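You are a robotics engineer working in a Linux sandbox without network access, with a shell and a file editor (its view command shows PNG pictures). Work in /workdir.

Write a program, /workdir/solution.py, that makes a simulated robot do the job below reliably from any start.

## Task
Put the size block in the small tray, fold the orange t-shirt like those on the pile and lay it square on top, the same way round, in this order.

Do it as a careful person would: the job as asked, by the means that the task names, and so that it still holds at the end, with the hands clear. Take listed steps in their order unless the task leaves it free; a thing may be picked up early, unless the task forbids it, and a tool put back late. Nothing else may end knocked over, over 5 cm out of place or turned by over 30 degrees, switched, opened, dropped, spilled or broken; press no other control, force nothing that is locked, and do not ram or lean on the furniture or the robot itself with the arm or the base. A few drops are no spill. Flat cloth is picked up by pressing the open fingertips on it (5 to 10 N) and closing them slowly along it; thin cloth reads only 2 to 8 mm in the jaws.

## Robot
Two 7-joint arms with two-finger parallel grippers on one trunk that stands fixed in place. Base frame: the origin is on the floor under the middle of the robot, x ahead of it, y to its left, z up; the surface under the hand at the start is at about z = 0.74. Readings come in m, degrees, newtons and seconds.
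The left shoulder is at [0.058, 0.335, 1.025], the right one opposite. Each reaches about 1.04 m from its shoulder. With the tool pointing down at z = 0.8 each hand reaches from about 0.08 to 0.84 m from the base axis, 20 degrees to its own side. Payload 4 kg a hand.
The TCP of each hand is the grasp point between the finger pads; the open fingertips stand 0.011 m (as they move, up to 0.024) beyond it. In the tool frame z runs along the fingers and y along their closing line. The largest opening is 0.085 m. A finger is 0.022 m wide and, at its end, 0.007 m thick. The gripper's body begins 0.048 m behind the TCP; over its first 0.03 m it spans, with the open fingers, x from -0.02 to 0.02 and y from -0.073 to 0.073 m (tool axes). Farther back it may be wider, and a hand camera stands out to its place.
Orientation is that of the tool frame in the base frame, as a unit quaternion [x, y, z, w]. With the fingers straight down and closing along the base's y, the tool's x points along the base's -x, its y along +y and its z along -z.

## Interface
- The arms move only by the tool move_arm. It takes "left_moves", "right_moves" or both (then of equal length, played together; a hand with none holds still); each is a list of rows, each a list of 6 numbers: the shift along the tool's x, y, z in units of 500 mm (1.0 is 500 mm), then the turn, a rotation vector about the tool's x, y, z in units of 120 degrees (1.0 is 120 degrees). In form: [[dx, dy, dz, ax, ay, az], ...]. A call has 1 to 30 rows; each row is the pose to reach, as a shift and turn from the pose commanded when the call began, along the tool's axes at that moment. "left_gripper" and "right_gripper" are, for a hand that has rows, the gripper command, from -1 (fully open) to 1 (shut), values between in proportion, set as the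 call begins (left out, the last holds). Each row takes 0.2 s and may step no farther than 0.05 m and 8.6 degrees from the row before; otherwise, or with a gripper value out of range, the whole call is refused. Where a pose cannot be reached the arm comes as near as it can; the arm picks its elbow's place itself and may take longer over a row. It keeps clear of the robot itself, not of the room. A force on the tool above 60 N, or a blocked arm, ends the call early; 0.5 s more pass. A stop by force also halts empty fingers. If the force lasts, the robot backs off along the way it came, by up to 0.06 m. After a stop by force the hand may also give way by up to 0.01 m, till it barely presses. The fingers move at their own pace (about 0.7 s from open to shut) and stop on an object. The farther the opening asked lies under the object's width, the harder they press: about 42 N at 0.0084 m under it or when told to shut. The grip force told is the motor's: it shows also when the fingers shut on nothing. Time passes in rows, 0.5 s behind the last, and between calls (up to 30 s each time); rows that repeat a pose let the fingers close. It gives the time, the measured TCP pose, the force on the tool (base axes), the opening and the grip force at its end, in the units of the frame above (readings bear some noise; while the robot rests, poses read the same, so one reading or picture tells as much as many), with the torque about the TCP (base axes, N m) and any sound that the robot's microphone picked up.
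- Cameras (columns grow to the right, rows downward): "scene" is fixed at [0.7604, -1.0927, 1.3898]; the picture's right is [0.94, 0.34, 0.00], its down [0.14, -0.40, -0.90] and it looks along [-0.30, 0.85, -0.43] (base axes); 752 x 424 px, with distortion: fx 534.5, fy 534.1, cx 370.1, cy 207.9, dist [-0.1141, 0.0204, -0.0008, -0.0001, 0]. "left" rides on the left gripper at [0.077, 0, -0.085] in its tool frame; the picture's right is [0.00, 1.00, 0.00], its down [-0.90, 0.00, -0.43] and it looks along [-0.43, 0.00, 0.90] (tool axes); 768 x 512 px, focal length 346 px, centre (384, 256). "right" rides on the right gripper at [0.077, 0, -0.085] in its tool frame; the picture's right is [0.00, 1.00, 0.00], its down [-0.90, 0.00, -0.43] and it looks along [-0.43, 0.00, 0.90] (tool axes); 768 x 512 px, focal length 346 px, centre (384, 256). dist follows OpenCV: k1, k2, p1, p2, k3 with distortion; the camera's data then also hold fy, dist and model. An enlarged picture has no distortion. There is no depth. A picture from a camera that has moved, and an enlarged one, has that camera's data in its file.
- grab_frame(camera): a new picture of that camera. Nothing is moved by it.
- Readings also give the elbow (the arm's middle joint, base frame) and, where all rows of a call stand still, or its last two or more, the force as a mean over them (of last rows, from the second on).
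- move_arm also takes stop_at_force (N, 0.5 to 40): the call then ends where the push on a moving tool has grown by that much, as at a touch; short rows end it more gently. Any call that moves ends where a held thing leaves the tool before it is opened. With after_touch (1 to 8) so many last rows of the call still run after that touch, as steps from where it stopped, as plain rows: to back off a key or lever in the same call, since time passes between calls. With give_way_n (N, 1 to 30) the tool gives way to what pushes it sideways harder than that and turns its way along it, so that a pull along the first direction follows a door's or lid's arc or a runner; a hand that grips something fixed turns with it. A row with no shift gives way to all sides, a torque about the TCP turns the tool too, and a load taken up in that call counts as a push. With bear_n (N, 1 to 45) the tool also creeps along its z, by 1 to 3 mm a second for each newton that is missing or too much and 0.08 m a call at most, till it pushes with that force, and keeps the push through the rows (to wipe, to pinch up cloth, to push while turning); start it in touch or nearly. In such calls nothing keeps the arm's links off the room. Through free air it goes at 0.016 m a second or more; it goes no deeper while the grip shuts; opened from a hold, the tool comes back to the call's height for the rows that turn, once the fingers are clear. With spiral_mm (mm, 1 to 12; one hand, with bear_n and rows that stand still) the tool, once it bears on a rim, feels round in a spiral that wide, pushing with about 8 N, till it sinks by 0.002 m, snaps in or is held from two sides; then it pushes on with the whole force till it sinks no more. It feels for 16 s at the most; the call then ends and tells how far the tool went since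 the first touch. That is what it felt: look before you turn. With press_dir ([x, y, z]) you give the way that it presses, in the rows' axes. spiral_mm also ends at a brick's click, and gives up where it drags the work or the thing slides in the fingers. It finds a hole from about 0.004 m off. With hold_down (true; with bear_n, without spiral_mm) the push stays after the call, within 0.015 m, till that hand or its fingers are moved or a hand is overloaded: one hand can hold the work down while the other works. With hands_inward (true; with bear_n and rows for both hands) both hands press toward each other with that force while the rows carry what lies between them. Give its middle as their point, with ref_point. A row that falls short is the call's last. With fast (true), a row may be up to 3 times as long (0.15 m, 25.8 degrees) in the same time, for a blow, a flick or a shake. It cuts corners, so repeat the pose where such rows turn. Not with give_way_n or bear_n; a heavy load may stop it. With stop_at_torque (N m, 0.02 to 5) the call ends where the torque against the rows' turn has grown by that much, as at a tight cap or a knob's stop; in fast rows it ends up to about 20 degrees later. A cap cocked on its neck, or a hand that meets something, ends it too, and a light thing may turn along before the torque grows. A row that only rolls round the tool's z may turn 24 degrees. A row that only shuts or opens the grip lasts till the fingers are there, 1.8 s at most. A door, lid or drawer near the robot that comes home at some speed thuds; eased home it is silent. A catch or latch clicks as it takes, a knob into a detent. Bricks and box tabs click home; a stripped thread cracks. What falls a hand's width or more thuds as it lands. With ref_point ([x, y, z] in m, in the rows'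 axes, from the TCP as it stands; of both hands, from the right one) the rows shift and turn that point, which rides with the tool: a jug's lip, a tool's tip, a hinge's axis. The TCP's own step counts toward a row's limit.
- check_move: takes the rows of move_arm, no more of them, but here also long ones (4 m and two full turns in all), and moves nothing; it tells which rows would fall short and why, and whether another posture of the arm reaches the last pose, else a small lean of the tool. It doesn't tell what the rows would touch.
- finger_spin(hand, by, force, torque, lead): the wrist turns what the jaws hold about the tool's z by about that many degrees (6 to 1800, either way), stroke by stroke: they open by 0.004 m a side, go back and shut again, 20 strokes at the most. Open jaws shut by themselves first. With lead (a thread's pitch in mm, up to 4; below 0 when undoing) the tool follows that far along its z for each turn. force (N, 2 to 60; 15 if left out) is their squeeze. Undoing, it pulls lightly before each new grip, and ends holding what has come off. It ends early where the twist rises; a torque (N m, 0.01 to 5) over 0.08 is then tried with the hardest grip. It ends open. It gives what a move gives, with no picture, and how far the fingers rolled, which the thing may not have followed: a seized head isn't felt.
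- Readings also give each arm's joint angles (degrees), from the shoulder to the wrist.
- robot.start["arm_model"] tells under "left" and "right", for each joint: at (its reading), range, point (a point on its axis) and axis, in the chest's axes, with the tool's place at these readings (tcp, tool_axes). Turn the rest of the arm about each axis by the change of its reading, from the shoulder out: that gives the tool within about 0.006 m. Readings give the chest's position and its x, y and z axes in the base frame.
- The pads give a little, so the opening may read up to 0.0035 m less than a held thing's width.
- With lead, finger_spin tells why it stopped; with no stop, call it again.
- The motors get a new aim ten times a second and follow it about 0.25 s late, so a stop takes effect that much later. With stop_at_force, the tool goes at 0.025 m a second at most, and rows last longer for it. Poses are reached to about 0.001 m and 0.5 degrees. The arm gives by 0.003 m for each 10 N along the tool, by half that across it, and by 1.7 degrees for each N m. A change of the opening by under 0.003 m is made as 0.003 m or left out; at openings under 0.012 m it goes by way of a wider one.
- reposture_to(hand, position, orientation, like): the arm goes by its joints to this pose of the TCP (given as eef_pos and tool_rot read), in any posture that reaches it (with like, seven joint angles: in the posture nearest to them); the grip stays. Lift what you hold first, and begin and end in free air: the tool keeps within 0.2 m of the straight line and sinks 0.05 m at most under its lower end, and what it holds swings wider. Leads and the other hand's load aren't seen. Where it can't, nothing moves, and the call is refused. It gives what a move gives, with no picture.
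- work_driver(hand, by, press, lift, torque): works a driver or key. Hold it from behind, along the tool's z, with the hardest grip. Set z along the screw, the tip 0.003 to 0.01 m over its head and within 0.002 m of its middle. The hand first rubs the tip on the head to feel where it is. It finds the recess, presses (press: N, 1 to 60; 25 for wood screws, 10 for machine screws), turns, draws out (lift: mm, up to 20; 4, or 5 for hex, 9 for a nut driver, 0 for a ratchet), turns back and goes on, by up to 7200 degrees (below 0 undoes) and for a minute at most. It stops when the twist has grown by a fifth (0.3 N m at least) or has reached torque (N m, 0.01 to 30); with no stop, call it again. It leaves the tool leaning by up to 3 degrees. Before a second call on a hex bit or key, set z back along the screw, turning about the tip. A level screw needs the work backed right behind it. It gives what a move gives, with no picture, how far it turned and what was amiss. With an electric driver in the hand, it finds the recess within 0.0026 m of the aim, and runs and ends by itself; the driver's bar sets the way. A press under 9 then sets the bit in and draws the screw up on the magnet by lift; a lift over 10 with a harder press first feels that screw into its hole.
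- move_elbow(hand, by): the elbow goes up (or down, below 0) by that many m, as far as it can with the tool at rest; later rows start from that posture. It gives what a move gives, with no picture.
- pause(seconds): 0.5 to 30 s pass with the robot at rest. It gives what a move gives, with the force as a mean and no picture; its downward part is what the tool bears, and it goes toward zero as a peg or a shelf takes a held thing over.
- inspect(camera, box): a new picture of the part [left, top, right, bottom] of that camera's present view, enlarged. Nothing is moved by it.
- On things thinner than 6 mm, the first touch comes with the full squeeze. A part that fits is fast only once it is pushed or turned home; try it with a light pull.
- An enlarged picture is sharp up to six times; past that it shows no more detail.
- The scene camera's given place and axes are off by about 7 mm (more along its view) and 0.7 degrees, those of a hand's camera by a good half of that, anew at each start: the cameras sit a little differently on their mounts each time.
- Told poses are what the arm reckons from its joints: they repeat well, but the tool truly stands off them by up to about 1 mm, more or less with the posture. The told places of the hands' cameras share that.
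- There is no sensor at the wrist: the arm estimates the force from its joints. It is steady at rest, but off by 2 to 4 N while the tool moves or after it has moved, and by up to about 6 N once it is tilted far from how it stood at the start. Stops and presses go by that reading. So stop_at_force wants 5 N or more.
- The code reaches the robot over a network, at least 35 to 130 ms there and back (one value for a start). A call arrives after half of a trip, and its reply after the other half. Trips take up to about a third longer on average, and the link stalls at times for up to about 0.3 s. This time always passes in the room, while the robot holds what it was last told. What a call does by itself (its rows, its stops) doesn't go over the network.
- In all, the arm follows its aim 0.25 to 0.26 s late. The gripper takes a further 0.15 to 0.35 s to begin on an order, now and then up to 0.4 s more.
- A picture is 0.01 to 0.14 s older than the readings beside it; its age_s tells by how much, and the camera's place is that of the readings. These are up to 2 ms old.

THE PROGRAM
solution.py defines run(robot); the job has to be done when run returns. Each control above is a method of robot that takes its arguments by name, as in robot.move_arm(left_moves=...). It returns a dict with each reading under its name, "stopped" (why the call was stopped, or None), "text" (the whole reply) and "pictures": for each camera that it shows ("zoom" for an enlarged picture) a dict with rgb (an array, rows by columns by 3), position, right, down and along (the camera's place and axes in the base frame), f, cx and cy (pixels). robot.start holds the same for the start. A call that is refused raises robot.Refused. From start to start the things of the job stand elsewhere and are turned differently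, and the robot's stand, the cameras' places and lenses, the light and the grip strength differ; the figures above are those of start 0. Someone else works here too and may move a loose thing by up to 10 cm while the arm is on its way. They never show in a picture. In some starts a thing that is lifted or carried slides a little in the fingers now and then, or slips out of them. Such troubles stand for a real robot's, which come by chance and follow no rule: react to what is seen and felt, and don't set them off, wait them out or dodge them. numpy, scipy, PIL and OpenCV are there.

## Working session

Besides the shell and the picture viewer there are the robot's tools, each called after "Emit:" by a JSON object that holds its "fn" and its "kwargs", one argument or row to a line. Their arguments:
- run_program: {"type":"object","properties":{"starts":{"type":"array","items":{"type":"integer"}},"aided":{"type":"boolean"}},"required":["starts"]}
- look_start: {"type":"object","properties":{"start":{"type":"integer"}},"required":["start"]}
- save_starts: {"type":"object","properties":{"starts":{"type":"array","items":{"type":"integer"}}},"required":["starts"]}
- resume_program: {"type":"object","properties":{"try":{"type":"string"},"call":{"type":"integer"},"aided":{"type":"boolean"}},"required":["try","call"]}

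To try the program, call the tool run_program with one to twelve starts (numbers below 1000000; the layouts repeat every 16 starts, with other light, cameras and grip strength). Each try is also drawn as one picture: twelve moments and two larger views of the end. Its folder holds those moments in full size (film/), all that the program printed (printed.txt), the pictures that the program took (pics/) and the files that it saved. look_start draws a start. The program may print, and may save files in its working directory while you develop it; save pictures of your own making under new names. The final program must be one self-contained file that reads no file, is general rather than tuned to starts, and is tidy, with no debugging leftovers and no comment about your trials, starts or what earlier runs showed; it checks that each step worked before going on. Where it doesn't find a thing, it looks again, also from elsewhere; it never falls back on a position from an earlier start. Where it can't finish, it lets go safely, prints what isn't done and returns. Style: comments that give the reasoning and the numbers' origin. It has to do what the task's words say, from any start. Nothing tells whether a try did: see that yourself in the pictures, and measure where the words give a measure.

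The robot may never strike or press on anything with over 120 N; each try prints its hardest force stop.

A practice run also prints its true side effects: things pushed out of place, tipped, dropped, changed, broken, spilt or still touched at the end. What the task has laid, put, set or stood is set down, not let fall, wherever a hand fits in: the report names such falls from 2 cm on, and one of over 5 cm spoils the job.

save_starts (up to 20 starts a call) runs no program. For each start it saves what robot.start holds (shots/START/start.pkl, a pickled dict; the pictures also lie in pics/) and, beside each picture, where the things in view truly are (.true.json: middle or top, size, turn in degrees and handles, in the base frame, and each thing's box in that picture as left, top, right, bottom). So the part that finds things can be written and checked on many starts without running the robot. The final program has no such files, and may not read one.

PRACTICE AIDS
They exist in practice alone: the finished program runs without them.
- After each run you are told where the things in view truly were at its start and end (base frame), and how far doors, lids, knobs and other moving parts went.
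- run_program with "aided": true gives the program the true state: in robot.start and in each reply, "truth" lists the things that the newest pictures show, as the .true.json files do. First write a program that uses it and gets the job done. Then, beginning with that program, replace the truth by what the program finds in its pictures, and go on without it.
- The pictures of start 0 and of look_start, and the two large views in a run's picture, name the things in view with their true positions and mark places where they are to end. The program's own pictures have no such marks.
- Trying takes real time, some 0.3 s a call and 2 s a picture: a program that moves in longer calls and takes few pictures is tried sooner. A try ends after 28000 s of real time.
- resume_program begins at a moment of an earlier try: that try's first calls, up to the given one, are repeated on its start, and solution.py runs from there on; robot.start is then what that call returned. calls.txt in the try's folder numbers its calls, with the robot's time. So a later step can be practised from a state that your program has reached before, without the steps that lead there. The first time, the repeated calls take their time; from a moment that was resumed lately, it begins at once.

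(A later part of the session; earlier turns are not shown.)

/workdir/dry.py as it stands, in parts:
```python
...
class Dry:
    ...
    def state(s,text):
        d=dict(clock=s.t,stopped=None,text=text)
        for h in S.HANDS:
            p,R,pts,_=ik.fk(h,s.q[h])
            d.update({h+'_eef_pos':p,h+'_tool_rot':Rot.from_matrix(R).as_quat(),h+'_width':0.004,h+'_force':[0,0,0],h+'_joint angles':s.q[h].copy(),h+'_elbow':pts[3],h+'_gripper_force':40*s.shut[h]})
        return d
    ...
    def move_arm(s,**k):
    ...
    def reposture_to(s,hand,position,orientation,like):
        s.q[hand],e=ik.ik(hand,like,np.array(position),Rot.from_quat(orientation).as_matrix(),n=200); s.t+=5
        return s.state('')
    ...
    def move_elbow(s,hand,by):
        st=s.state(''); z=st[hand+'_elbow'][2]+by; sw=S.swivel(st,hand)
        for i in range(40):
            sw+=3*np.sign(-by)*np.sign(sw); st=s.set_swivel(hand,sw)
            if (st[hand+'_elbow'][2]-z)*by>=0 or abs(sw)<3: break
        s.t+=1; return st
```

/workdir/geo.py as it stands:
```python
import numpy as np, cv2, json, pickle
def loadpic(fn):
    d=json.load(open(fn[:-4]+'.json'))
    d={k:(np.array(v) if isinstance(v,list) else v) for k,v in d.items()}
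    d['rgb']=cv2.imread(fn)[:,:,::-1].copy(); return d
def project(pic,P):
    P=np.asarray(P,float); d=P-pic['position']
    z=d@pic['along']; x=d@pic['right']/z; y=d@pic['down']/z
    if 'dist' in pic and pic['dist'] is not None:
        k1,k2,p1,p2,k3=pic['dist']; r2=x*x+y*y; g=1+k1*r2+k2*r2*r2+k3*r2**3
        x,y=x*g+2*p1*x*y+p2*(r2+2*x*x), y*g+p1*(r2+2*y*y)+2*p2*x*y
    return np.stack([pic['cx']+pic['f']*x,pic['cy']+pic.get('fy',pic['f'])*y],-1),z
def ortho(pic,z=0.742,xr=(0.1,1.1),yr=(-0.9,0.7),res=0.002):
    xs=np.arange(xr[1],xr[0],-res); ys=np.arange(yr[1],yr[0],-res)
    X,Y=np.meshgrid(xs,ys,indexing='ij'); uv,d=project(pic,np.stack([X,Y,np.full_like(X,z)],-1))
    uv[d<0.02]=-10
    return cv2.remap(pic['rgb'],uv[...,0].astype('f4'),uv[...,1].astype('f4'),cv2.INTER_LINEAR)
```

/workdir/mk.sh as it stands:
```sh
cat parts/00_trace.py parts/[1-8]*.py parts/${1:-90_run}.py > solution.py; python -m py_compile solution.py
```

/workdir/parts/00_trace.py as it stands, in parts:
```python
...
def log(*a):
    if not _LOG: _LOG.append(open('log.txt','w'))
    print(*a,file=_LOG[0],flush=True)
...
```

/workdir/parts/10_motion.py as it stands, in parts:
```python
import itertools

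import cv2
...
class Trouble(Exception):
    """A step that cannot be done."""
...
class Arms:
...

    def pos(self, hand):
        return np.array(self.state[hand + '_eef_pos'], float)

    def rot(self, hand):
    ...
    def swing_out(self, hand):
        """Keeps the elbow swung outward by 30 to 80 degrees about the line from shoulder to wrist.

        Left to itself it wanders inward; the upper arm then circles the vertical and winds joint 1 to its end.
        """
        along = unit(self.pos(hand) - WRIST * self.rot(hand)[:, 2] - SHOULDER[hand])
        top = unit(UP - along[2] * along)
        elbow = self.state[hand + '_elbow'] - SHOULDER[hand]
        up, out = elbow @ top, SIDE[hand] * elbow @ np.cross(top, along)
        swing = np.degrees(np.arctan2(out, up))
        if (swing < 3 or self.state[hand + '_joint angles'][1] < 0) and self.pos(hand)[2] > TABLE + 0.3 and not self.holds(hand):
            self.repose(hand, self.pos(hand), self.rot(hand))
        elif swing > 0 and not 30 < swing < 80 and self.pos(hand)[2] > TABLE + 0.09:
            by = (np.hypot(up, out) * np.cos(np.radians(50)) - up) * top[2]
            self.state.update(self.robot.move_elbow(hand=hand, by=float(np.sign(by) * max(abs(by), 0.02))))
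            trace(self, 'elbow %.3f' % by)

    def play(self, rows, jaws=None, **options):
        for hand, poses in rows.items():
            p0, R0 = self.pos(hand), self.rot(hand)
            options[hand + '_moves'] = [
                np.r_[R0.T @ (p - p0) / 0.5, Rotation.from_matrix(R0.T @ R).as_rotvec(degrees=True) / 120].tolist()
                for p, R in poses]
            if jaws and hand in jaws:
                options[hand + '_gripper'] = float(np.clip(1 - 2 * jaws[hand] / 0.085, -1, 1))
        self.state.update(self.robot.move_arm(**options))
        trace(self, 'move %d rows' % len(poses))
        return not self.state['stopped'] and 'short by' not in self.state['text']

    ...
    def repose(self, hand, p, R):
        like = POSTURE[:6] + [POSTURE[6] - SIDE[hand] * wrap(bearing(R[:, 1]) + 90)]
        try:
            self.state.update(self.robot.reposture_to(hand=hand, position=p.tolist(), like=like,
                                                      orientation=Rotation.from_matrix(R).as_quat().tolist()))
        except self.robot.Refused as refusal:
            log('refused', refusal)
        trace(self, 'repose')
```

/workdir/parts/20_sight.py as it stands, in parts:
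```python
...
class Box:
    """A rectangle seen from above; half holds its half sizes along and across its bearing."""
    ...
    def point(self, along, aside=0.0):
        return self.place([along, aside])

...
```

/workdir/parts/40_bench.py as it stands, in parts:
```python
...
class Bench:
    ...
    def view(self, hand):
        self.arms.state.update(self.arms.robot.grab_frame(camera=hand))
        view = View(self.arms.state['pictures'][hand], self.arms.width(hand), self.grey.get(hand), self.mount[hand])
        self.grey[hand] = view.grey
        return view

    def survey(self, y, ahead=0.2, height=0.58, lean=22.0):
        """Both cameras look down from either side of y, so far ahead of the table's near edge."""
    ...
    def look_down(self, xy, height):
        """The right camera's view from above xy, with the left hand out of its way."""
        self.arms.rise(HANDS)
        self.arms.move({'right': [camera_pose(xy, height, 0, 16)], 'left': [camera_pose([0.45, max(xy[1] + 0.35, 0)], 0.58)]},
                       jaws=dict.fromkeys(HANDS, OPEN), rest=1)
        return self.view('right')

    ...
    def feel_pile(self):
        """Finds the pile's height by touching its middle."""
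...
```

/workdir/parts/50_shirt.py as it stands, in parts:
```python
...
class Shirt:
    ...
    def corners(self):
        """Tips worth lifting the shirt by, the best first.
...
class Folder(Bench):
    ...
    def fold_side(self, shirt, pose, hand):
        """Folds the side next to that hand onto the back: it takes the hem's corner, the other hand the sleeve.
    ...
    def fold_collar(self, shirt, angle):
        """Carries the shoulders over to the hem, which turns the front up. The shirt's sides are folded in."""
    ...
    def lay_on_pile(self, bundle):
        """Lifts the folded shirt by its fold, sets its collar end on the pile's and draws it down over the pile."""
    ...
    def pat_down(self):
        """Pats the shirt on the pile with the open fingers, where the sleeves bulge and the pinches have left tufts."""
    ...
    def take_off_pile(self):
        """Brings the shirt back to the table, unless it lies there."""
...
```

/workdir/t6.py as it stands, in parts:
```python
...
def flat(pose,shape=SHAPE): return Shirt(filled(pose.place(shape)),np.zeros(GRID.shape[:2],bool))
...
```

```bash
cd /workdir; cat parts/50_shirt*
```

```text
# ---------------------------------------------------------------- the shirt

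# Half the outline of the shirt lying flat, measured in pictures from above, as (down from the collar, aside):
# neck, collar, shoulder, sleeve with its upper and lower tip, armpit, hem.
HALF = np.array([(0.010, 0), (0.006, 0.035), (0, 0.059), (0.014, 0.070), (0.051, 0.152), (0.092, 0.2135), (0.142, 0.271),
                 (0.230, 0.2025), (0.219, 0.17), (0.483, 0.175), (0.483, 0)])
SHAPE = np.vstack([HALF, HALF[-2:0:-1] * [1, -1]])
EDGE = np.vstack([np.linspace(a, b, 1 + int(np.linalg.norm(b - a) / 0.01), endpoint=False)
                  for a, b in zip(SHAPE, np.roll(SHAPE, -1, axis=0))])
# The body alone, with the hem as narrow as it gets when it has hung; and the room in which a sleeve may lie.
BODY = np.array([(0.012, 0.06), (0.055, 0.15), (0.219, 0.165), (0.483, 0.16)])
BODY = np.vstack([BODY, BODY[::-1] * [1, -1]])
SLEEVE = np.array([(0.04, 0.14), (0.12, 0.28), (0.2, 0.28), (0.27, 0.22), (0.27, 0.14)])
# The neck with one shoulder and its sleeve, and some points of the chest beside them.
WING = EDGE[(EDGE[:, 0] < 0.225) & (EDGE[:, 1] > -0.075) & ((EDGE[:, 0] < 0.1) | (EDGE[:, 1] > 0.215))]
CHEST = np.array(list(itertools.product((0.05, 0.1, 0.15), np.linspace(-0.06, 0.1, 5))))
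SHOULDER_GRIP = np.array([0.066, 0.164])  # 8 mm inside the edge, at the sleeve's seam.
SLOPE = 33.0  # Of the edge there, in degrees.
LENGTH = HALF[-1, 0]


class Shirt:
    """What a survey shows of the shirt: its patch on the map and what is seen of its print."""

    def __init__(self, mask, marks):
        self.mask, self.field, self.edge = mask, outside(mask), outline(mask)
        # The table can pass for the print along the outline, where the cameras disagree.
        self.marks = GRID[marks & (self.field < -0.015)]
        self.front_up = len(self.marks) * CELL ** 2 > 0.0001

    def tip(self, direction, among=None):
        """The middle of that part of the outline which lies farthest in a direction."""
        edge = self.edge if among is None else self.edge[among]
        if not len(edge):
            raise Trouble('a corner of the shirt was not found')
        depth = edge @ unit(direction)
        close = (depth > depth.max() - 0.003) & (np.linalg.norm(edge - edge[depth.argmax()], axis=1) < 0.03)
        return edge[close].mean(0)

    def inside(self, tip, depth):
        """The point that far from a tip of the outline, toward the cloth around it."""
        return tip + depth * unit(GRID[self.mask & (np.linalg.norm(GRID - tip, axis=-1) < 0.05)].mean(0) - tip)

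    def misfit(self, poses, side):
        """How badly the wing of that side fits for poses (x, y, bearing of the way down), in m."""
        along = way(poses[:, 2]).T[:, None]
        aside = along[..., ::-1] * [-side, side]

        def depths(local):
            return sample(self.field, poses[:, None, :2] + local[:, :1] * along + local[:, 1:] * aside)

        return np.abs(depths(WING)).clip(0, 0.015).mean(1) + depths(CHEST).clip(0, 0.015).mean(1)

    def wing(self):
        """The shirt's frame (at the collar, bearing toward the hem) that fits the neck and one sleeve best; its misfit and that side."""
        poses, scale = np.array([(*(p - 0.01 * way(a)), a) for p in self.edge[::3] for a in range(0, 360, 4)]), [1, 1, 400]
        fits = [(optimize.minimize(lambda q: self.misfit(q[None] * scale, side)[0], start, method='Nelder-Mead',
                                   options={'initial_simplex': start + 0.005 * np.eye(4, 3), 'xatol': 3e-4, 'fatol': 1e-5}), side)
                for side in (1, -1) for start in poses[np.argsort(self.misfit(poses, side))[:5]] / scale]
        best, side = min(fits, key=lambda fit: fit[0].fun)
        return Box(best.x[:2], wrap(400 * best.x[2])), best.fun, side

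    def shoulders(self, pose, free=(1, -1)):
        """Where to pinch the shoulder of each side (1, -1); None if one doesn't lie at the outline.

        A sleeve that doesn't lie free may cover its seam, so that shoulder is taken 3 cm nearer to the neck.
        """
        points = {}
        for side in (1, -1):
            aim = pose.place((SHOULDER_GRIP if side in free else np.array([0.037, 0.132])) * [1, side])
            edge = self.edge[np.linalg.norm(self.edge - aim, axis=1).argmin()]
            if np.linalg.norm(edge - aim) > 0.03:
                return None
            points[side] = self.inside(edge, 0.008)
        return points

    def corners(self):
        """Tips worth lifting the shirt by, the best first.

        The best are right angles between long sides, as the hem has them. Those along the near side don't
        count: that is the fold by which the shirt was laid. Then come the tips that stand out farthest.
        """
        points = cv2.approxPolyDP(self.edge.astype(np.float32), 0.012, True)[:, 0].astype(float)
        turn = np.sign(cv2.contourArea(points.astype(np.float32), oriented=True))
        square = []
        for a, b, c in zip(np.roll(points, 1, axis=0), points, np.roll(points, -1, axis=0)):
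            shorter = min(np.linalg.norm(b - a), np.linalg.norm(c - b))
            if shorter > 0.07 and 62 < turn * wrap(bearing(c - b) - bearing(b - a)) < 118 and b[0] > self.edge[:, 0].min() + 0.11:
                square.append((shorter, b))
        tips, middle = [b for _, b in sorted(square, key=lambda s: -s[0])], GRID[self.mask].mean(0)
        for tip in self.edge[np.argsort(-np.linalg.norm(self.edge - middle, axis=1))]:
            if len(tips) < 4 and all(np.linalg.norm(tip - other) > 0.08 for other in tips):
                tips.append(tip)
        return tips

    def spread(self):
        """The frame that fits the whole outline best, and how much (m^2) is missing from the body or lies outside the shape."""
        def depths(q):
            return sample(self.field, Box(q[:2], 400 * q[2]).place(EDGE))

        # The flat shirt's centre of area lies 0.235 m down from the collar.
        starts = [[*(GRID[self.mask].mean(0) - 0.235 * way(a)), a / 400] for a in range(0, 360, 10)]
        best = optimize.least_squares(depths, min(starts, key=lambda q: np.abs(depths(q)).mean()), loss='cauchy', f_scale=0.005).x
        pose = Box(best[:2], wrap(400 * best[2]))
        room = filled(pose.place(SHAPE)) | filled(pose.place(SLEEVE)) | filled(pose.place(SLEEVE * [1, -1]))
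        return pose, area(grown(filled(pose.place(BODY)), -0.012) & ~self.mask) + area(~grown(room, 0.015) & self.mask)


def holding(box, spots, height, leans, least=0):
    """Poses of both hands, side by side with their jaws closing along the box, whose fingertips are at its spots.

    They roll forward about the line between them as far as the reach needs, by `least` degrees or more.
    """
    def poses(roll):
        frames = {h: rolled(frame(box.angle - 90 * SIDE[h], leans[h]), -box.axes[1], roll) for h in HANDS}
        return {h: (at(box.place(spots[h]), height) - 0.02 * R[:, 2], R) for h, R in frames.items()}

    return min(map(poses, np.arange(least, 91, 3)), key=lambda pair: max(0, *(strain(h, *pair[h]) for h in HANDS)))


def through(pairs):
    """The paths of both hands through pairs of poses."""
    return {h: [pair[h] for pair in pairs] for h in HANDS}


class Folder(Bench):
    """Spreads the shirt on its face with the collar toward the robot, folds it and lays it on the pile."""

    @property
    def collar_x(self):
        """Where the collar is to lie: at the near edge, for the hem to be in reach, but clear of the trunk."""
        return max(self.near + 0.03, 0.25)

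    def shirt_in(self, views, height=0.004):
        mask = merged(views, 'orange', height, hidden=(self.pile.corners(0.012), self.pile_top))
        mask = largest(mask & filled(self.table.corners(0.03)), 0.012)
        return None if mask is None else Shirt(mask, np.any([v.plan('white', height) & v.plan('clear', height) for v in views], axis=0))

    def find_shirt(self, height=0.004, ahead=0.2):
        for views in itertools.chain([self.survey(self.lane, ahead)], self.sweep(0.2)):
            shirt = self.shirt_in(views, height)
            if shirt:
                return shirt
        raise Trouble('the shirt was not found')

    def grasp_tip(self, shirt, skip):
        """The left hand pinches the best tip that it can reach, after skipping so many."""
        tips = [(tip, shirt.inside(tip, 0.02)) for tip in shirt.corners()]
        tips = [(tip, xy) for tip, xy in tips if any(stances('left', xy, np.arange(0, 360, 15)))]
        if not tips:
            raise Trouble('the shirt is out of reach')
        tip, xy = tips[skip % len(tips)]
        R = frame(*stance('left', xy, bearing(xy - tip) + 90))
        log('tip', tip, skip)
        self.arms.move({'right': [self.stand_by('right')], 'left': [(at(xy, 0.22), R)]})
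        pinch(self.arms, {'left': (xy, R)})

    def lay_by_trail(self):
        """Lets the shirt hang from the left hand and draws it out on the table; the right takes the tip that trails.

        That tip hung lowest: it is a sleeve or a corner of the hem. Held by two such corners and drawn over
        the table, the shirt lies folded just once, along the line between them.
        """
        arms = self.arms
        x, R = max(self.near + 0.2, 0.46), frame(-90, 20)
        # The longest line across the shirt measures 0.56 m. Flatter than 45 degrees, the way down doesn't pile it up.
        carry(arms, {'left': [(at(arms.pos('left'), 0.25), None), (at([x, self.lane - 0.2], 0.6), R)]}, speed=0.3, soft=True, rest=3)
        carry(arms, {'left': [(at([x, self.lane + 0.33], 0.16), R)]}, speed=0.25)
        arms.move({'right': [camera_pose([x - 0.08, self.lane - 0.12], 0.45)]}, jaws={'right': OPEN}, rest=1)
        shirt = self.shirt_in([self.view('right')])
        if not shirt:
            raise Trouble('the trailing tip was not seen')
        tip = shirt.tip([0, -1])
        xy = shirt.inside(tip, 0.018)
        grips = {'left': (-90, 20), 'right': stance('right', xy, 90)}
        log('TRAIL', tip, truth(arms) and truth(arms)['own_corners'])
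        pinch(arms, {'right': (xy, frame(*grips['right']))})
        self.lay(grips, np.linalg.norm(arms.pos('left') - arms.pos('right')), 0.38, taut=True)

    def lay(self, grips, span, hang, goal=90, beyond=0.06, twists=(0, 0), taut=False):
        """Lifts the shirt, held by both hands with those (head, lean), till it hangs free, and draws it onto the table.

        span: between the hands; hang: of the cloth below them; beyond: how far it will reach past them;
        goal: bearing from the right hand to the left, 90 to draw it toward the robot, 0 or 180 to draw it sideways;
        twists: inward turn of each hand while the shirt hangs, and when it comes down; taut: feel for the span.
        """
        arms = self.arms
        start, gap = (arms.pos('left') + arms.pos('right'))[:2] / 2, arms.pos('left') - arms.pos('right')
        line, half = 90 + wrap(bearing(gap) - 90), span / 2
        if goal == 90:
            end, away = np.array([self.collar_x + beyond, self.lane]), way(0)
            # The hands stay 7 cm from the wall.
            run = min(hang + 0.05, self.near + 2 * self.table.half[0] - 0.07 - end[0])
        else:
            # The far hand is highest on its own side.
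            away, run = way(90 if goal == 0 else -90), hang + 0.05
            end = np.array([self.collar_x + 0.22, self.lane]) - (0.24 - beyond) * away
        # Cameras that face each other need a lean to stay apart; the others would lean the wrists together.
        leans = {h: np.clip(lean, 15, 45) * (abs(wrap(head - line - 90 - 90 * SIDE[h])) < 90) for h, (head, lean) in grips.items()}
        hanging, lying = twists

        def both(*stops):
            """stops: (middle between the hands, height, share of the turn, twist)"""
            return {h: [(at(middle + SIDE[h] * half * way(line + share * (goal - line)), height),
                         frame(head + share * (goal - line - SIDE[h] * twist), lean + share * (leans[h] - lean)))
                        for middle, height, share, twist in stops] for h, (head, lean) in grips.items()}

        def rising(*shares):
            return [(start + s * (end + 0.28 * away - start), 0.2 + s * (hang - 0.14), s, hanging) for s in shares]

        top = end + run * away, hang + 0.055, 1, hanging
        lift = start, max(0.11, *(arms.pos(h)[2] - TABLE for h in HANDS)), 0, hanging
        if taut:
            carry(arms, both(lift, *rising(0.5, 1)), speed=0.3, soft=True)
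            half += 0.06
            arms.move(both(*rising(1)), speed=0.05, stop_at_force=5)
            half = np.linalg.norm(arms.pos('left') - arms.pos('right')) / 2 - 0.012
            log('  taut', span, 2 * half, arms.state['left_force'], arms.state['right_force'])
            carry(arms, both(*rising(1), top), speed=0.25, soft=True, rest=1)
        else:
            carry(arms, both(lift, *rising(0.25, 0.5, 0.75, 1), top), speed=0.3, soft=True, rest=2)
        # Down at 45 degrees, the cloth is laid as fast as it is drawn.
        carry(arms, both((end + 0.3 * away, 0.3, 1, hanging), (end + 0.18 * away, 0.18, 1, lying),
                         (end + 0.025 * away, 0.033, 1, lying), (end, 0.028, 1, lying)), speed=0.2)
        release(arms, HANDS)

    def lay_by_shoulders(self, shoulders, front_up):
        """Lifts the shirt by its shoulders and draws it onto the table, on its face and with the collar toward the robot.

        Where that would cross the arms, it is given a quarter turn first, and the hands change shoulders next time.
        """
        # The side of the shirt that goes to the left hand, and the bearing of the line from the right hand to the left.
        mirror = -1 if front_up else 1
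        line, goal = 90 + wrap(bearing(shoulders[mirror] - shoulders[-mirror]) - 90), 90
        if abs(line - 90) > 105:
            mirror, line = -mirror, 90 + wrap(line + 90)
            goal = 0 if line < 90 else 180
        points = {h: shoulders[mirror * SIDE[h]] for h in HANDS}
        # Turning the hands swings the sleeves toward the side that will lie uppermost, so that they don't get under it.
        twists = np.array([10, 50]) * (1 if goal == 90 else -1) - mirror * SLOPE
        grips = {h: stance(h, points[h], line - SIDE[h] * mirror * SLOPE, turn=goal - line - SIDE[h] * twists[1]) for h in HANDS}
        log('shoulders', points, line, goal, grips, twists)
        pinch(self.arms, {h: (points[h], frame(*grips[h])) for h in HANDS})
        span = min(2 * SHOULDER_GRIP[1], np.linalg.norm(points['left'] - points['right']) + 0.01) - 0.006
        self.lay(grips, span, LENGTH - SHOULDER_GRIP[0], goal, SHOULDER_GRIP[0], twists)

    def spread_out(self, lays=14):
        """Works the shirt until it lies flat on its face in the lane. Returns it and its frame."""
        size, stuck, by_shoulders = 0.0, 0, 0
        for count in range(lays + 1):
            shirt = self.find_shirt()
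            pose, amiss = shirt.spread()
            wing, misfit, side = shirt.wing()
            stuck, size = (stuck + 1) * (abs(area(shirt.mask) - size) < 0.004), area(shirt.mask)
            log('SHIRT area %.3f front %d wing %.4f amiss %.4f' % (size, len(shirt.marks), misfit, amiss), 'pose', pose.centre, round(pose.angle, 1), 'truth', truth(self.arms) and truth(self.arms)['own_corners'])
            placed = abs(pose.angle) < 12 and np.abs(pose.centre - [self.collar_x, self.lane]).max() < 0.055
            # 20 cm^2 is a corner of 6 cm turned over. The first look finds a heap, or a lie that has just failed.
            if count and placed and amiss < 0.002 and not shirt.front_up:
                return shirt, pose
            # A sleeve that lies free fits within 4 mm, and other outlines are off by more.
            shoulders = shirt.shoulders(pose) if amiss < 0.012 else shirt.shoulders(wing, [side]) if misfit < 0.004 else None
            # A fold that is pinched with the shoulder stays in, however often the shirt is laid that way.
            by_shoulders = by_shoulders + (1 if placed else 0.5) if shoulders and by_shoulders < 2.5 else 0
            try:
                if by_shoulders and count < lays:
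                    self.lay_by_shoulders(shoulders, shirt.front_up)
                elif count < lays:
                    self.grasp_tip(shirt, stuck)
                    self.lay_by_trail()
            except Trouble as trouble:
                log('trouble', trouble)
                self.let_go()
        raise Trouble('the shirt could not be spread out')

    def fold_side(self, shirt, pose, hand):
        """Folds the side next to that hand onto the back: it takes the hem's corner, the other hand the sleeve.

        Returns the shirt as it then lies.
        """
        arms, other, side = self.arms, OTHER[hand], SIDE[hand]
        local = pose.local(shirt.edge) * [1, side]
        down, out = pose.axes[0], side * pose.axes[1]
        # This finds the end of the sleeve's upper edge, or where that curls away: from there to the neck there is no slack.
        tip = shirt.tip(out - 0.7 * down, local[:, 0] < 0.16)
        corner = shirt.tip(out + down, local[:, 0] > 0.35)
        points = {hand: corner - 0.02 * down - 0.008 * out, other: tip + 0.01 * down - 0.012 * out}
        # The hand that reaches across comes in at a slant. The fold mirrors that slant, so the hand turns with it.
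        grips = {hand: stance(hand, points[hand], pose.angle),
                 other: next(stances(other, points[other], pose.angle + side * np.array([20, 30, 40, 10]), least=35), None)}
        if not grips[other]:
            raise Trouble('the sleeve is out of reach')
        turns = {hand: 0.0, other: np.clip(-2 * (grips[other][0] - pose.angle), -45, 45)}
        log('side', hand, 'tip', pose.local(tip), 'corner', pose.local(corner), grips, turns)
        arms.move({hand: [(at(points[hand], 0.2), frame(*grips[hand]))]})
        pinch(arms, {h: (points[h], frame(*grips[h])) for h in HANDS})
        # The shirt is made 1 cm narrower than the pile: its folds open a little while it hangs.
        crease, paths = self.pile.half[1] - 0.004, {h: [] for h in HANDS}
        for share, h in itertools.product(np.linspace(0, 1, 7)[1:], HANDS):
            radius, angle = (points[h] - pose.centre) @ out - crease, np.pi * share
            lean = grips[h][1] + (share * (15 - grips[h][1]) if h == other else 0)
            # The arc is flattened, so that it never lifts the fold itself.
            paths[h].append((at(points[h] - radius * (1 - np.cos(angle)) * out, TIPS + 0.75 * radius * np.sin(angle) + 0.012 * share),
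                             frame(grips[h][0] + share * turns[h], lean)))
        carry(arms, paths, speed=0.2)
        release(arms, HANDS)
        arms.move({other: [(at([pose.centre[0] + 0.15, self.lane - 0.14 * side], 0.3), frame(0, 20))]})
        shirt = self.find_shirt(0.007)
        edge = ((shirt.edge - pose.centre) @ out).max()
        log('CREASE', hand, edge - crease)
        if abs(edge - crease) > 0.025:
            raise Trouble('a side of the shirt did not fold as aimed')
        return shirt

    def fold_collar(self, shirt, angle):
        """Carries the shoulders over to the hem, which turns the front up. The shirt's sides are folded in."""
        arms, strip = self.arms, Box.fit(shirt.mask).facing(angle)
        local, half = strip.local(shirt.edge), strip.half[1] - 0.025
        hem = local[np.abs(local[:, 1]) < 0.04, 0].max()
        spots = {h: np.array([local[np.abs(local[:, 1] - SIDE[h] * half) < 0.01, 0].min() + 0.012, SIDE[h] * half]) for h in HANDS}
        # The lean keeps the cameras apart, which face each other.
        leans = {h: next(stances(h, strip.place(spots[h]), [strip.angle - 90 * SIDE[h]], least=25), (0, 25))[1] for h in HANDS}
        log('STRIP', strip.centre, strip.angle, 2 * strip.half, 'out', strip.distance(shirt.edge).max(), hem, spots, leans)
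        pinch(arms, {h: (p[:2], R) for h, (p, R) in holding(strip, spots, 0.004, leans).items()}, jaws=0.05, thick=0.008)
        # The front is to be as long as the pile, which leaves the hem 3 cm short of the collar.
        fold, pairs = (spots['left'][0] + spots['right'][0]) / 4 + (hem + 0.005) / 2, []
        for share in np.linspace(0, 1, 9)[1:]:
            moved = {h: (fold - (fold - along) * np.cos(np.pi * share), aside) for h, (along, aside) in spots.items()}
            height = 0.004 + 0.65 * (hem - fold) * np.sin(np.pi * share) + 0.026 * share
            # The roll keeps the grippers off the wall.
            pairs.append(holding(strip, moved, height, {h: leans[h] + share * (25 - leans[h]) for h in HANDS}, 15 * share))
        carry(arms, through(pairs), speed=0.2)
        release(arms, HANDS)

    def check_bundle(self, shirt, angle):
        """The rectangle around the folded shirt, with its bearing toward the collar, if it is neat."""
        fit = Box.fit(shirt.mask).facing(angle)
        local = fit.local(shirt.edge)
        low, high = local.min(0), local.max(0)
        log('BUNDLE', fit.centre, fit.angle, 'fit', 2 * fit.half, 'extent', high - low, 'out', low + fit.half, high - fit.half, 'fill %.3f' % (area(shirt.mask) / np.prod(high - low)), 'print', len(shirt.marks), len(shirt.marks) and fit.local(shirt.marks.mean(0)) - [low[0], 0], 'truth', truth(self.arms))
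        # The limits are a little tighter than those of a neat fold: 2.5 cm in size, 1.5 cm sticking out.
        if np.abs(high - low - 2 * self.pile.half).max() > 0.028 or max(high[1], -low[1]) > fit.half[1] + 0.016:
            raise Trouble('the folded shirt has not the size of the pile')
        # The print lies on the middle line, like the collar; 35 of its 44 cm^2 have to show.
        if len(shirt.marks) * CELL ** 2 < 0.0035 or abs(fit.local(shirt.marks.mean(0))[1]) > 0.016:
            raise Trouble('the front of the shirt is not in the middle')
        return Box(fit.point((low[0] + high[0]) / 2), fit.angle, [(high[0] - low[0]) / 2, fit.half[1]])

    def lay_on_pile(self, bundle):
        """Lifts the folded shirt by its fold, sets its collar end on the pile's and draws it down over the pile."""
        arms, pile, top = self.arms, self.pile, self.pile_top
        fold, hang = 0.012 - bundle.half[0], 2 * bundle.half[0]

        def both(*stops):
            """stops: (Box, place along it, height). The left hand leans far, since it has to reach across to the pile."""
            return through([holding(box, {h: (along, (bundle.half[1] - 0.03) * SIDE[h]) for h in HANDS}, height, {'left': 45, 'right': 10})
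                            for box, along, height in stops])

        pinch(arms, {h: (p[:2], R) for h, [(p, R)] in both((bundle, fold, 0.004)).items()}, jaws=0.055, thick=0.012)
        clear, collar = top + hang + 0.03, pile.half[0] - 0.006
        carry(arms, both((bundle, fold + 0.04, 0.1), (bundle, fold + 0.13, 0.22), (bundle, fold + 0.13, clear)), speed=0.2)
        carry(arms, both((pile, 0.0, clear), (pile, collar, clear)), speed=0.2, soft=True, rest=2)
        snap(arms)
        # The fold ends 2 cm beyond the fingers, at the pile's edge.
        carry(arms, both((pile, collar, top + hang - 0.012), (pile, collar - 0.06, top + hang - 0.06), (pile, 0.0, top + 0.115),
                         (pile, 0.038 - pile.half[0], top + 0.035), (pile, 0.02 - pile.half[0], top + 0.025)), speed=0.15)
        release(arms, HANDS, 0.04)

    def pat_down(self):
        """Pats the shirt on the pile with the open fingers, where the sleeves bulge and the pinches have left tufts."""
        arms, top = self.arms, self.pile_top
        arms.rise(HANDS, top + 0.15)
        arms.move({'left': [self.stand_by('left')]})
        R = frame(self.pile.angle, 20)
        arms.move({'right': [(at(self.pile.point(-0.1), top + 0.1), R)]}, jaws={'right': OPEN})
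        for along in (-0.1, -0.05, 0.0, 0.035, 0.07):
            # Pressed, the layers are 12 mm thick; wide open, the leaning fingers end 14 mm under the TCP.
            arms.move({'right': [(at(self.pile.point(along), top + z), R) for z in (0.06, 0.026)]}, speed=0.1)
            arms.move({'right': [(at(self.pile.point(along), top + 0.06), R)]}, speed=0.2)

    def lies_square(self, mark):
        """Whether, from above, nothing stands out from the pile and the print lies on its middle line, near `mark` along it."""
        pile, view = self.pile, self.look_down(self.pile.centre - [0.05, 0], 0.5)
        # The shirt's edges stand 12 mm above the pile, its top 22 mm.
        mask = largest(view.plan('orange', self.pile_top + 0.012) & view.plan('clear', self.pile_top + 0.012), 0.01)
        marks = GRID[view.plan('white', self.pile_top + 0.022) & (pile.distance(GRID) < -0.01)]
        if mask is None or len(marks) * CELL ** 2 < 0.0035:
            return False
        log('END', len(marks), pile.local(marks.mean(0)) - [mark, 0], pile.local(outline(mask)).min(0) + pile.half, pile.local(outline(mask)).max(0) - pile.half, truth(self.arms))
        return pile.distance(outline(mask)).max() < 0.022 and np.abs(pile.local(marks.mean(0)) - [mark, 0]).max() < 0.02

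    def take_off_pile(self):
        """Brings the shirt back to the table, unless it lies there."""
        if not self.shirt_in(self.survey(self.lane)):
            xy = self.pile.point(-0.07, 0.07)
            R = frame(*stance('left', xy, bearing(xy - SHOULDER['left'][:2])))
            self.arms.move({'right': [self.stand_by('right')]})
            pinch(self.arms, {'left': (xy, R)}, thick=0.02, ground=self.pile_top)
            carry(self.arms, {'left': [(at(xy, 0.45), R)]}, speed=0.2)
            self.let_go()
        self.measure_pile()

    def fold(self):
        """Spreads and folds the shirt. Returns its rectangle, and how far along that its print lies."""
        self.make_room()
        shirt, pose = self.spread_out()
        for hand in HANDS:
            shirt = self.fold_side(shirt, pose, hand)
        # The tray is back in its place, and the block is in it, before the last fold is made.
        self.restore_tray(shirt.edge)
        self.block_to_tray()
        self.fold_collar(self.find_shirt(0.007), pose.angle)
        self.measure_pile()
        shirt = self.find_shirt(0.018, 0.3)
        bundle = self.check_bundle(shirt, pose.angle)
        return bundle, bundle.local(shirt.marks.mean(0))[0] + bundle.half[0] - self.pile.half[0]

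    def fold_onto_pile(self, rounds=4):
        """Folds the shirt and lays it on the pile; where a step fails, it begins again from the spreading."""
        lifted = False
        for left in reversed(range(rounds)):
            try:
                if lifted:
                    self.take_off_pile()
                    lifted = False
                bundle, mark = self.fold()
                lifted = True
                self.lay_on_pile(bundle)
                self.pat_down()
                if self.lies_square(mark):
                    return
                raise Trouble('the shirt does not lie square on the pile')
            except Trouble as trouble:
                log('trouble', trouble)
                if not left:
                    raise
                self.let_go()
```

```bash
cd /workdir; cat parts/90_run*; cat smoke.py; cat t6.py; cat dry.py
```

```text
def run(robot):
    np.set_printoptions(precision=3, suppress=True, linewidth=300)
    job = Folder(robot)
    undone = ['the block is not in the tray', 'the shirt is not folded neatly onto the pile']
    try:
        job.get_ready()
        block = job.block_to_tray()
        undone.pop(0)
        job.measure_pile()
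        job.feel_pile()
        job.calibrate(block)
        job.measure_pile()
        job.fold_onto_pile()
        undone.pop(0)
    except Trouble as trouble:
        print('Stopped: %s.' % trouble)
    try:
        job.let_go()
        job.restore_tray()
        job.arms.rise(HANDS, 0.3)
    except Trouble as trouble:
        undone.append('the table is not tidied (%s)' % trouble)
    if undone:
        print('Not done: %s.' % '; '.join(undone))
    end_views(job)
"""runs fold() on the dry robot with recorded pictures, to catch Python errors: smoke.py run_dir n,n,n [NAME=value ...]"""
import sys,glob
from dry import *
from solution import *
from geo import loadpic
from t5 import folder
np.set_printoptions(precision=3,suppress=True)
d=sys.argv[1]; seq=[int(x) for x in sys.argv[2].split(',')]
for a in sys.argv[3:]: k,v=a.split('='); setattr(S,k,eval(v))
S.log=lambda *a: None if str(a[0]).startswith('   ') else print(*a)
F=folder(d) if 'table' in open(d+'/log.txt').read() else None
D=Dry({h:POSTURE for h in HANDS}); D.shorts=[]; job=Folder(D); job.table,job.pile,job.pile_top=F.table,F.pile,0.06; job.pile_print=job.pile.point(-0.043)
def view(h):
    n=seq.pop(0) if len(seq)>1 else seq[0]
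    return S.View(loadpic(glob.glob(f'{d}/pics/{n:03d}_*.png')[0]),0.085)
job.view=view
job.fold(); print('left over',seq,D.shorts)
import sys
from dry import *
from solution import *
from space import NEAR,things
np.set_printoptions(precision=3,suppress=True)
V=len(sys.argv)>3
S.log=print if V else (lambda *a:None)
def make(l):
    D=Dry({h:POSTURE for h in HANDS}); D.shorts=[]; job=Folder(D); T=things(l)
    job.table=Box((NEAR[l]+0.3125,-0.14),0,(0.3125,0.6)); job.view=lambda h:None
    P=T['folded orange t-shirt']; 
    yaw=P['yaw']
    job.pile=Box(P['centre'][:2],yaw+90,(0.118,0.106)); job.pile_top=0.06
    job.survey(job.lane)
    return D,job,T
def flat(pose,shape=SHAPE): return Shirt(filled(pose.place(shape)),np.zeros(GRID.shape[:2],bool))
def case(job,T,name):
    if ':' in name: name,v=name.split(':'); S.SWINGS=[[(0, 0), (45, 0), (33, 0), (-5, 0)], [(0, 25), (45, 0), (33, 0), (33, 0)], [(15, 15), (20, 5), (30, 0), (30, 0)], [(0, 0), (65, 0), (55, 0), (55, 0)]][int(v)]
    c=np.array([job.near+0.3,job.lane])
    if name=='heap':
        sh=flat(Box(T['orange t-shirt']['centre'][:2],0),Box((0,0),0,(0.08,0.08)).corners())
        job.shirt_in=lambda v:flat(Box((max(job.near+0.2,0.46),job.lane+0.1),0),Box((0,0),0,(0.05,0.22)).corners())
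        job.grasp_tip(sh,0); job.lay_by_trail()
    elif name.startswith('sh'):
        a,front=name[2:-1],name[-1]=='f'; a=float(a)
        pose=Box(c-(0.24 if abs(wrap(a,90))<5 else 0.16)*way(a),a); job.lay_by_shoulders(flat(pose).shoulders(pose),front)
    elif name.startswith('edge'):
        a=float(name[4:]); m=c+(0.2 if a==0 else 0.0)*way(a); d=way(a+90)
        job.lay_by_edge(m-0.165*d,m+0.165*d,0.47)
    elif name=='brush': job.brush(Box((job.collar_x,job.lane),0))
    elif name in ('collar','collarlow'):
        S.COLLAR_OVER=True; S.ARC=0.75 if name=='collar' else 0.45; pose=Box((job.collar_x,job.lane),0)
        strip=Box(pose.point(0.245),0,(0.24,0.105)); job.fold_collar(flat(Box((0,0),0),strip.corners()),strip); job.survey(job.lane,0.1)
        job.lay_on_pile(Box(pose.point(0.36),0,(0.12,0.105))); S.COLLAR_OVER=False
    elif name=='fold':
        pose=Box((job.collar_x,job.lane),0)
        job.fold_side(flat(pose),pose,'left'); job.survey(job.lane); job.fold_side(flat(pose),pose,'right'); job.survey(job.lane)
        strip=Box(pose.point(0.245),0,(0.24,0.105)); job.fold_half(flat(Box((0,0),0),strip.corners()),strip); job.survey(job.lane,0.1)
        job.lay_on_pile(Box(pose.point(0.125),0,(0.12,0.105)))
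    job.survey(job.lane)
for l in map(int,sys.argv[1].split(',')):
    for name in sys.argv[2].split(','):
        D,job,T=make(l); t=D.t; err=''
        try: case(job,T,name)
        except Trouble as e: err=str(e)
        print(l,name,'t %.0f'%(D.t-t),'gap %.3f@%.0f'%D.close,'sw',[round(swivel(job.arms.state,h)) for h in HANDS],err,D.shorts[:1],flush=True)
"""A kinematic stand-in for the robot: follows rows by least-norm IK, to see the postures."""
import numpy as np, ik, solution as S
from scipy.spatial.transform import Rotation as Rot
class Refused(Exception): pass
class Dry:
    Refused=Refused
    def __init__(s,q): s.q={h:np.array(q[h],float) for h in S.HANDS}; s.t=0; s.shut={h:False for h in S.HANDS}; s.close=(9,0); s.start=s.state('')
    def state(s,text):
        d=dict(clock=s.t,stopped=None,text=text)
        for h in S.HANDS:
            p,R,pts,_=ik.fk(h,s.q[h])
            d.update({h+'_eef_pos':p,h+'_tool_rot':Rot.from_matrix(R).as_quat(),h+'_width':0.004,h+'_force':[0,0,0],h+'_joint angles':s.q[h].copy(),h+'_elbow':pts[3],h+'_gripper_force':40*s.shut[h]})
        return d
    def gap(s):
        """least distance between capsule models of the two arms"""
        pts={}
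        for h in S.HANDS:
            p,R,P,_=ik.fk(h,s.q[h]); z=R[:,2]
            ball=[(p-0.0*z,0.02),(p+0.077*R[:,0]-0.085*z,0.03)]+[(p-d*z+a*R[:,1],0.028) for d in (0.06,0.09) for a in (-0.035,0.035)]+[(p-d*z,0.047) for d in (0.13,0.17,0.21,0.26,0.31)]
            ball+=[(P[3]+t*(P[5]-P[3]),0.055) for t in np.linspace(0,1,6)]
            pts[h]=(np.array([b[0] for b in ball]),np.array([b[1] for b in ball]))
        (a,ra),(b,rb)=pts.values()
        return (np.linalg.norm(a[:,None]-b[None],axis=-1)-ra[:,None]-rb[None]).min()
    def move_arm(s,**k):
        text=''; hs=[h for h in S.HANDS if h+'_moves' in k]; base={h:ik.fk(h,s.q[h])[:2] for h in hs}; last=dict(base)
        n=len(k[hs[0]+'_moves'])
        for i in range(n):
            for h in hs:
                p0,R0=base[h]; r=k[h+'_moves'][i]
                goal=(p0+R0@np.array(r[:3])*0.5,R0@Rot.from_rotvec(np.array(r[3:])*120,degrees=True).as_matrix())
                for sh in (0.33,0.67,1): s.q[h],e=ik.ik(h,s.q[h],*S.between(last[h],goal,sh),n=10)
                last[h]=goal
                if e>0.004: text=f'{h} (row {i} short by {e:.3f} q {np.round(s.q[h])}'
            s.close=min(s.close,(s.gap(),s.t))
            if text: break
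            if 'stop_at_force' in k and i>n/3: break
        for h in hs:
            if h+'_gripper' in k: s.shut[h]=k[h+'_gripper']>0.95
        s.t+=0.5+0.2*n
        if text: s.shorts.append((round(s.t,1),text))
        return s.state(text)
    shorts=[]
    def reposture_to(s,hand,position,orientation,like):
        s.q[hand],e=ik.ik(hand,like,np.array(position),Rot.from_quat(orientation).as_matrix(),n=200); s.t+=5
        return s.state('')
    def set_swivel(s,h,goal):
        p,R,_,_=ik.fk(h,s.q[h])
        for i in range(200):
            sw=S.swivel(s.state(''),h)
            if abs(sw-goal)<1: break
            P,Q,pts,ax=ik.fk(h,s.q[h]); J=np.vstack([np.cross(ax,P-pts).T,ax.T]); n=np.linalg.svd(J)[2][-1]
            q0=s.q[h].copy(); s.q[h]=q0+0.1*n; d=S.swivel(s.state(''),h)-sw
            s.q[h]=ik.ik(h,q0+np.sign(d*(goal-sw))*1.5*n,p,R)[0]
        return s.state('')
    def move_elbow(s,hand,by):
        st=s.state(''); z=st[hand+'_elbow'][2]+by; sw=S.swivel(st,hand)
        for i in range(40):
            sw+=3*np.sign(-by)*np.sign(sw); st=s.set_swivel(hand,sw)
            if (st[hand+'_elbow'][2]-z)*by>=0 or abs(sw)<3: break
        s.t+=1; return st
```

```bash
cd /workdir; python - <<'EOF'
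import re
p='parts/10_motion.py'; s=open(p).read()
s=s.replace("""    def pos(self, hand):
        return np.array(self.state[hand + '_eef_pos'], float)
""","""    def call(self, control, **arguments):
        \"\"\"Uses a control of the robot and keeps the readings that it gives.\"\"\"
        try:
            self.state.update(getattr(self.robot, control)(**arguments))
        except self.robot.Refused as refusal:
            raise Trouble('the robot refused a call: %s' % refusal) from refusal

    def pos(self, hand):
        return np.array(self.state[hand + '_eef_pos'], float)
""")
s=s.replace("""            self.state.update(self.robot.move_elbow(hand=hand, by=float(np.sign(by) * max(abs(by), 0.02))))
""","""            with contextlib.suppress(Trouble):
                self.call('move_elbow', hand=hand, by=float(np.sign(by) * max(abs(by), 0.02)))
""")
s=s.replace("self.state.update(self.robot.move_arm(**options))","self.call('move_arm', **options)")
s=s.replace("""        try:
            self.state.update(self.robot.reposture_to(hand=hand, position=p.tolist(), like=like,
                                                      orientation=Rotation.from_matrix(R).as_quat().tolist()))
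        except self.robot.Refused as refusal:
            log('refused', refusal)
""","""        with contextlib.suppress(Trouble):
            self.call('reposture_to', hand=hand, position=p.tolist(), orientation=Rotation.from_matrix(R).as_quat().tolist(), like=like)
""")
s=s.replace("import itertools\n","import contextlib\nimport itertools\n")
open(p,'w').write(s)
p='parts/40_bench.py'; s=open(p).read()
s=s.replace("self.arms.state.update(self.arms.robot.grab_frame(camera=hand))","self.arms.call('grab_frame', camera=hand)")
open(p,'w').write(s)

p='t6.py'; s=open(p).read()
a=s.index("    elif name.startswith('edge')"); b=s.index("    job.survey(job.lane)\nfor l in")
s=s[:a]+"""    elif name=='fold':
        pose=Box((job.collar_x,job.lane),0)
        strip=Box(pose.point(0.245),0,(0.24,0.102))
        def fs(*a):
            job.survey(job.lane,*a[1:]); return flat(Box((0,0),0),strip.corners())
        job.find_shirt=fs
        job.fold_side(flat(pose),pose,'left'); job.fold_side(flat(pose),pose,'right')
        job.fold_collar(fs(),0); job.look_down(job.pile.centre-[0.05,0],0.5); fs(0,0.3)
        job.lay_on_pile(Box(pose.point(0.385),0,(0.12,0.105))); job.pat_down(); job.look_down(job.pile.centre-[0.05,0],0.5)
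    elif name=='off':
        job.shirt_in=lambda v:None; job.measure_pile=lambda:None; job.pile_print=1
        job.take_off_pile()
    elif name=='feel':
        job.look_down(job.pile.centre-[0.05,0],0.5); job.feel_pile()
"""+s[b:]
s=re.sub(r"    if ':' in name.*\n","",s)
open(p,'w').write(s)
EOF
sh mk.sh; nproc; (for g in 0,1,2,3 4,5,6,7 8,9,10,11 12,13,14,15; do timeout 550 python t6.py $g fold,off,feel > /tmp/t6_$g.txt 2>&1 & done; wait); cat /tmp/t6_0,* /tmp/t6_4,* /tmp/t6_8,* /tmp/t6_12,*; cat t5.py
```

```text
2
0 fold t 91 gap 0.045@37 sw [52, 39]  []
0 off t 24 gap 0.154@0 sw [18, 35]  []
0 feel t 8 gap 0.154@0 sw [53, 52]  []
1 fold t 97 gap 0.037@21 sw [55, 53]  []
1 off t 24 gap 0.154@23 sw [18, 37]  []
1 feel t 8 gap 0.154@0 sw [56, 53]  []
2 fold t 96 gap 0.045@42 sw [54, 33]  []
2 off t 29 gap 0.154@28 sw [7, 43]  []
2 feel t 8 gap 0.154@0 sw [49, 47]  []
3 fold t 97 gap 0.045@44 sw [35, 6]  []
3 off t 25 gap 0.018@8 sw [-4, 46]  [(25.8, 'left (row 1 short by 0.025 q [-141.   18. -175.  116.  171.  -38. -175.]')]
3 feel t 9 gap 0.154@8 sw [35, 16]  []
4 fold t 96 gap 0.045@36 sw [51, 37]  []
4 off t 24 gap 0.154@24 sw [-4, 31]  []
4 feel t 8 gap 0.154@0 sw [50, 48]  []
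5 fold t 91 gap 0.045@36 sw [49, 21]  []
5 off t 23 gap 0.120@8 sw [-94, 21]  []
5 feel t 8 gap 0.154@0 sw [50, 26]  []
6 fold t 91 gap 0.045@40 sw [58, 39]  []
6 off t 24 gap 0.154@24 sw [-1, 33]  []
6 feel t 8 gap 0.154@0 sw [54, 49]  []
7 fold t 90 gap 0.020@21 sw [54, 33]  []
7 off t 24 gap 0.154@0 sw [10, 37]  [(24.6, 'left (row 1 short by 0.024 q [ -36.    9.  -57.   95.  175.  -40. -167.]')]
7 feel t 7 gap 0.154@7 sw [56, 58]  []
8 fold t 96 gap 0.045@42 sw [39, -11]  []
8 off t 28 gap 0.146@8 sw [-4, 39]  []
8 feel t 9 gap 0.154@0 sw [37, -8]  []
9 fold t 95 gap 0.045@42 sw [30, 13]  []
9 off t 28 gap 0.058@8 sw [5, 57]  [(29.2, 'left (row 1 short by 0.052 q [-117.   11. -148.  109.  174.  -39. -167.]')]
9 feel t 8 gap 0.154@8 sw [42, 18]  []
10 fold t 90 gap 0.045@42 sw [39, 20]  []
10 off t 28 gap 0.154@0 sw [-4, 39]  []
10 feel t 9 gap 0.154@8 sw [38, 15]  []
11 fold t 91 gap 0.039@7 sw [51, 48]  []
11 off t 24 gap 0.154@0 sw [21, 35]  []
11 feel t 8 gap 0.154@0 sw [53, 53]  []
12 fold t 95 gap 0.020@7 sw [53, 52]  []
12 off t 23 gap 0.154@0 sw [26, 38]  []
12 feel t 8 gap 0.154@0 sw [56, 57]  []
13 fold t 94 gap 0.045@33 sw [42, 23]  [(44.3, 'left (row 5 short by 0.027 q [  97.   50.  127.   74.  125. -104. -174.]')]
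13 off t 24 gap 0.154@24 sw [-4, 45]  []
13 feel t 7 gap 0.154@7 sw [41, 46]  []
14 fold t 90 gap 0.015@7 sw [53, 42]  []
14 off t 24 gap 0.154@0 sw [24, 38]  []
14 feel t 8 gap 0.154@0 sw [56, 56]  []
15 fold t 88 gap 0.045@41 sw [29, 7]  []
15 off t 23 gap 0.154@0 sw [-5, 46]  [(24.2, 'left (row 2 short by 0.067 q [-153.    4. -172.   94.  174.  -58. -175.]')]
15 feel t 8 gap 0.154@7 sw [44, 52]  []
import glob,time,cv2,numpy as np,re,sys
import solution as S
from geo import loadpic
from mont import mont
from sv import surveys,lane,near
np.set_printoptions(precision=3,suppress=True)
def draw(shirt,x1,y1,w=0.72,h=0.64):
    im=np.zeros(shirt.mask.shape+(3,),np.uint8); im[shirt.mask]=(0,80,160)
    P=lambda p:tuple(np.round(S.cells(p)).astype(int).tolist())
    c=np.round(S.cells(shirt.marks)).astype(int); im[c[:,1],c[:,0]]=255
    yoke,off=shirt.yoke()
    if off<0.004:
        for q in yoke.place(S.YOKE): cv2.circle(im,P(q),2,(0,255,0),-1)
    for a,b,f,l in shirt.sides(0.009):
        cv2.line(im,P(a),P(b),(255,255,0),1)
        if f: cv2.circle(im,P(a),5,(255,0,255),2)
    a=S.cells([x1,y1]).astype(int)
    return im[a[1]:a[1]+int(h/0.002),a[0]:a[0]+int(w/0.002)]
def folder(d):
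    F=S.Folder.__new__(S.Folder); L=open(d+'/log.txt').read().split('\n')
    n=lambda l:[float(x) for x in re.findall(r'-?\d+\.?\d*',l)]
    t=n([l for l in L if l.startswith('table')][0]); F.table=S.Box(((t[0]+t[2])/2,(t[1]+t[3])/2),0,((t[2]-t[0])/2,(t[3]-t[1])/2))
    p=n([l for l in L if l.startswith('pile')][-1]); F.pile=S.Box(p[:2],p[2],np.array(p[3:5])+0.004); F.pile_top=0.062
    return F
if __name__=='__main__':
  ims=[];lab=[]
  for s,ns in ((33,(140,179,204,229,253,289)),(35,(147,183)),(38,(223,248,261)),(40,(178,215)),(47,(141,))):
    d=f'runs/020_start{s}'; F=folder(d)
    for n in ns:
        views=[S.View(loadpic(f),0.085) for f in (f'{d}/pics/{n-1:03d}_left.png',f'{d}/pics/{n:03d}_right.png')]
        sh=F.shirt_in(views); ims.append(draw(sh,near(d)+0.62,lane(d)+0.36)); lab.append(f'{s} {n}')
  mont(ims,'v/a.png',7,w=250,labels=lab)
```

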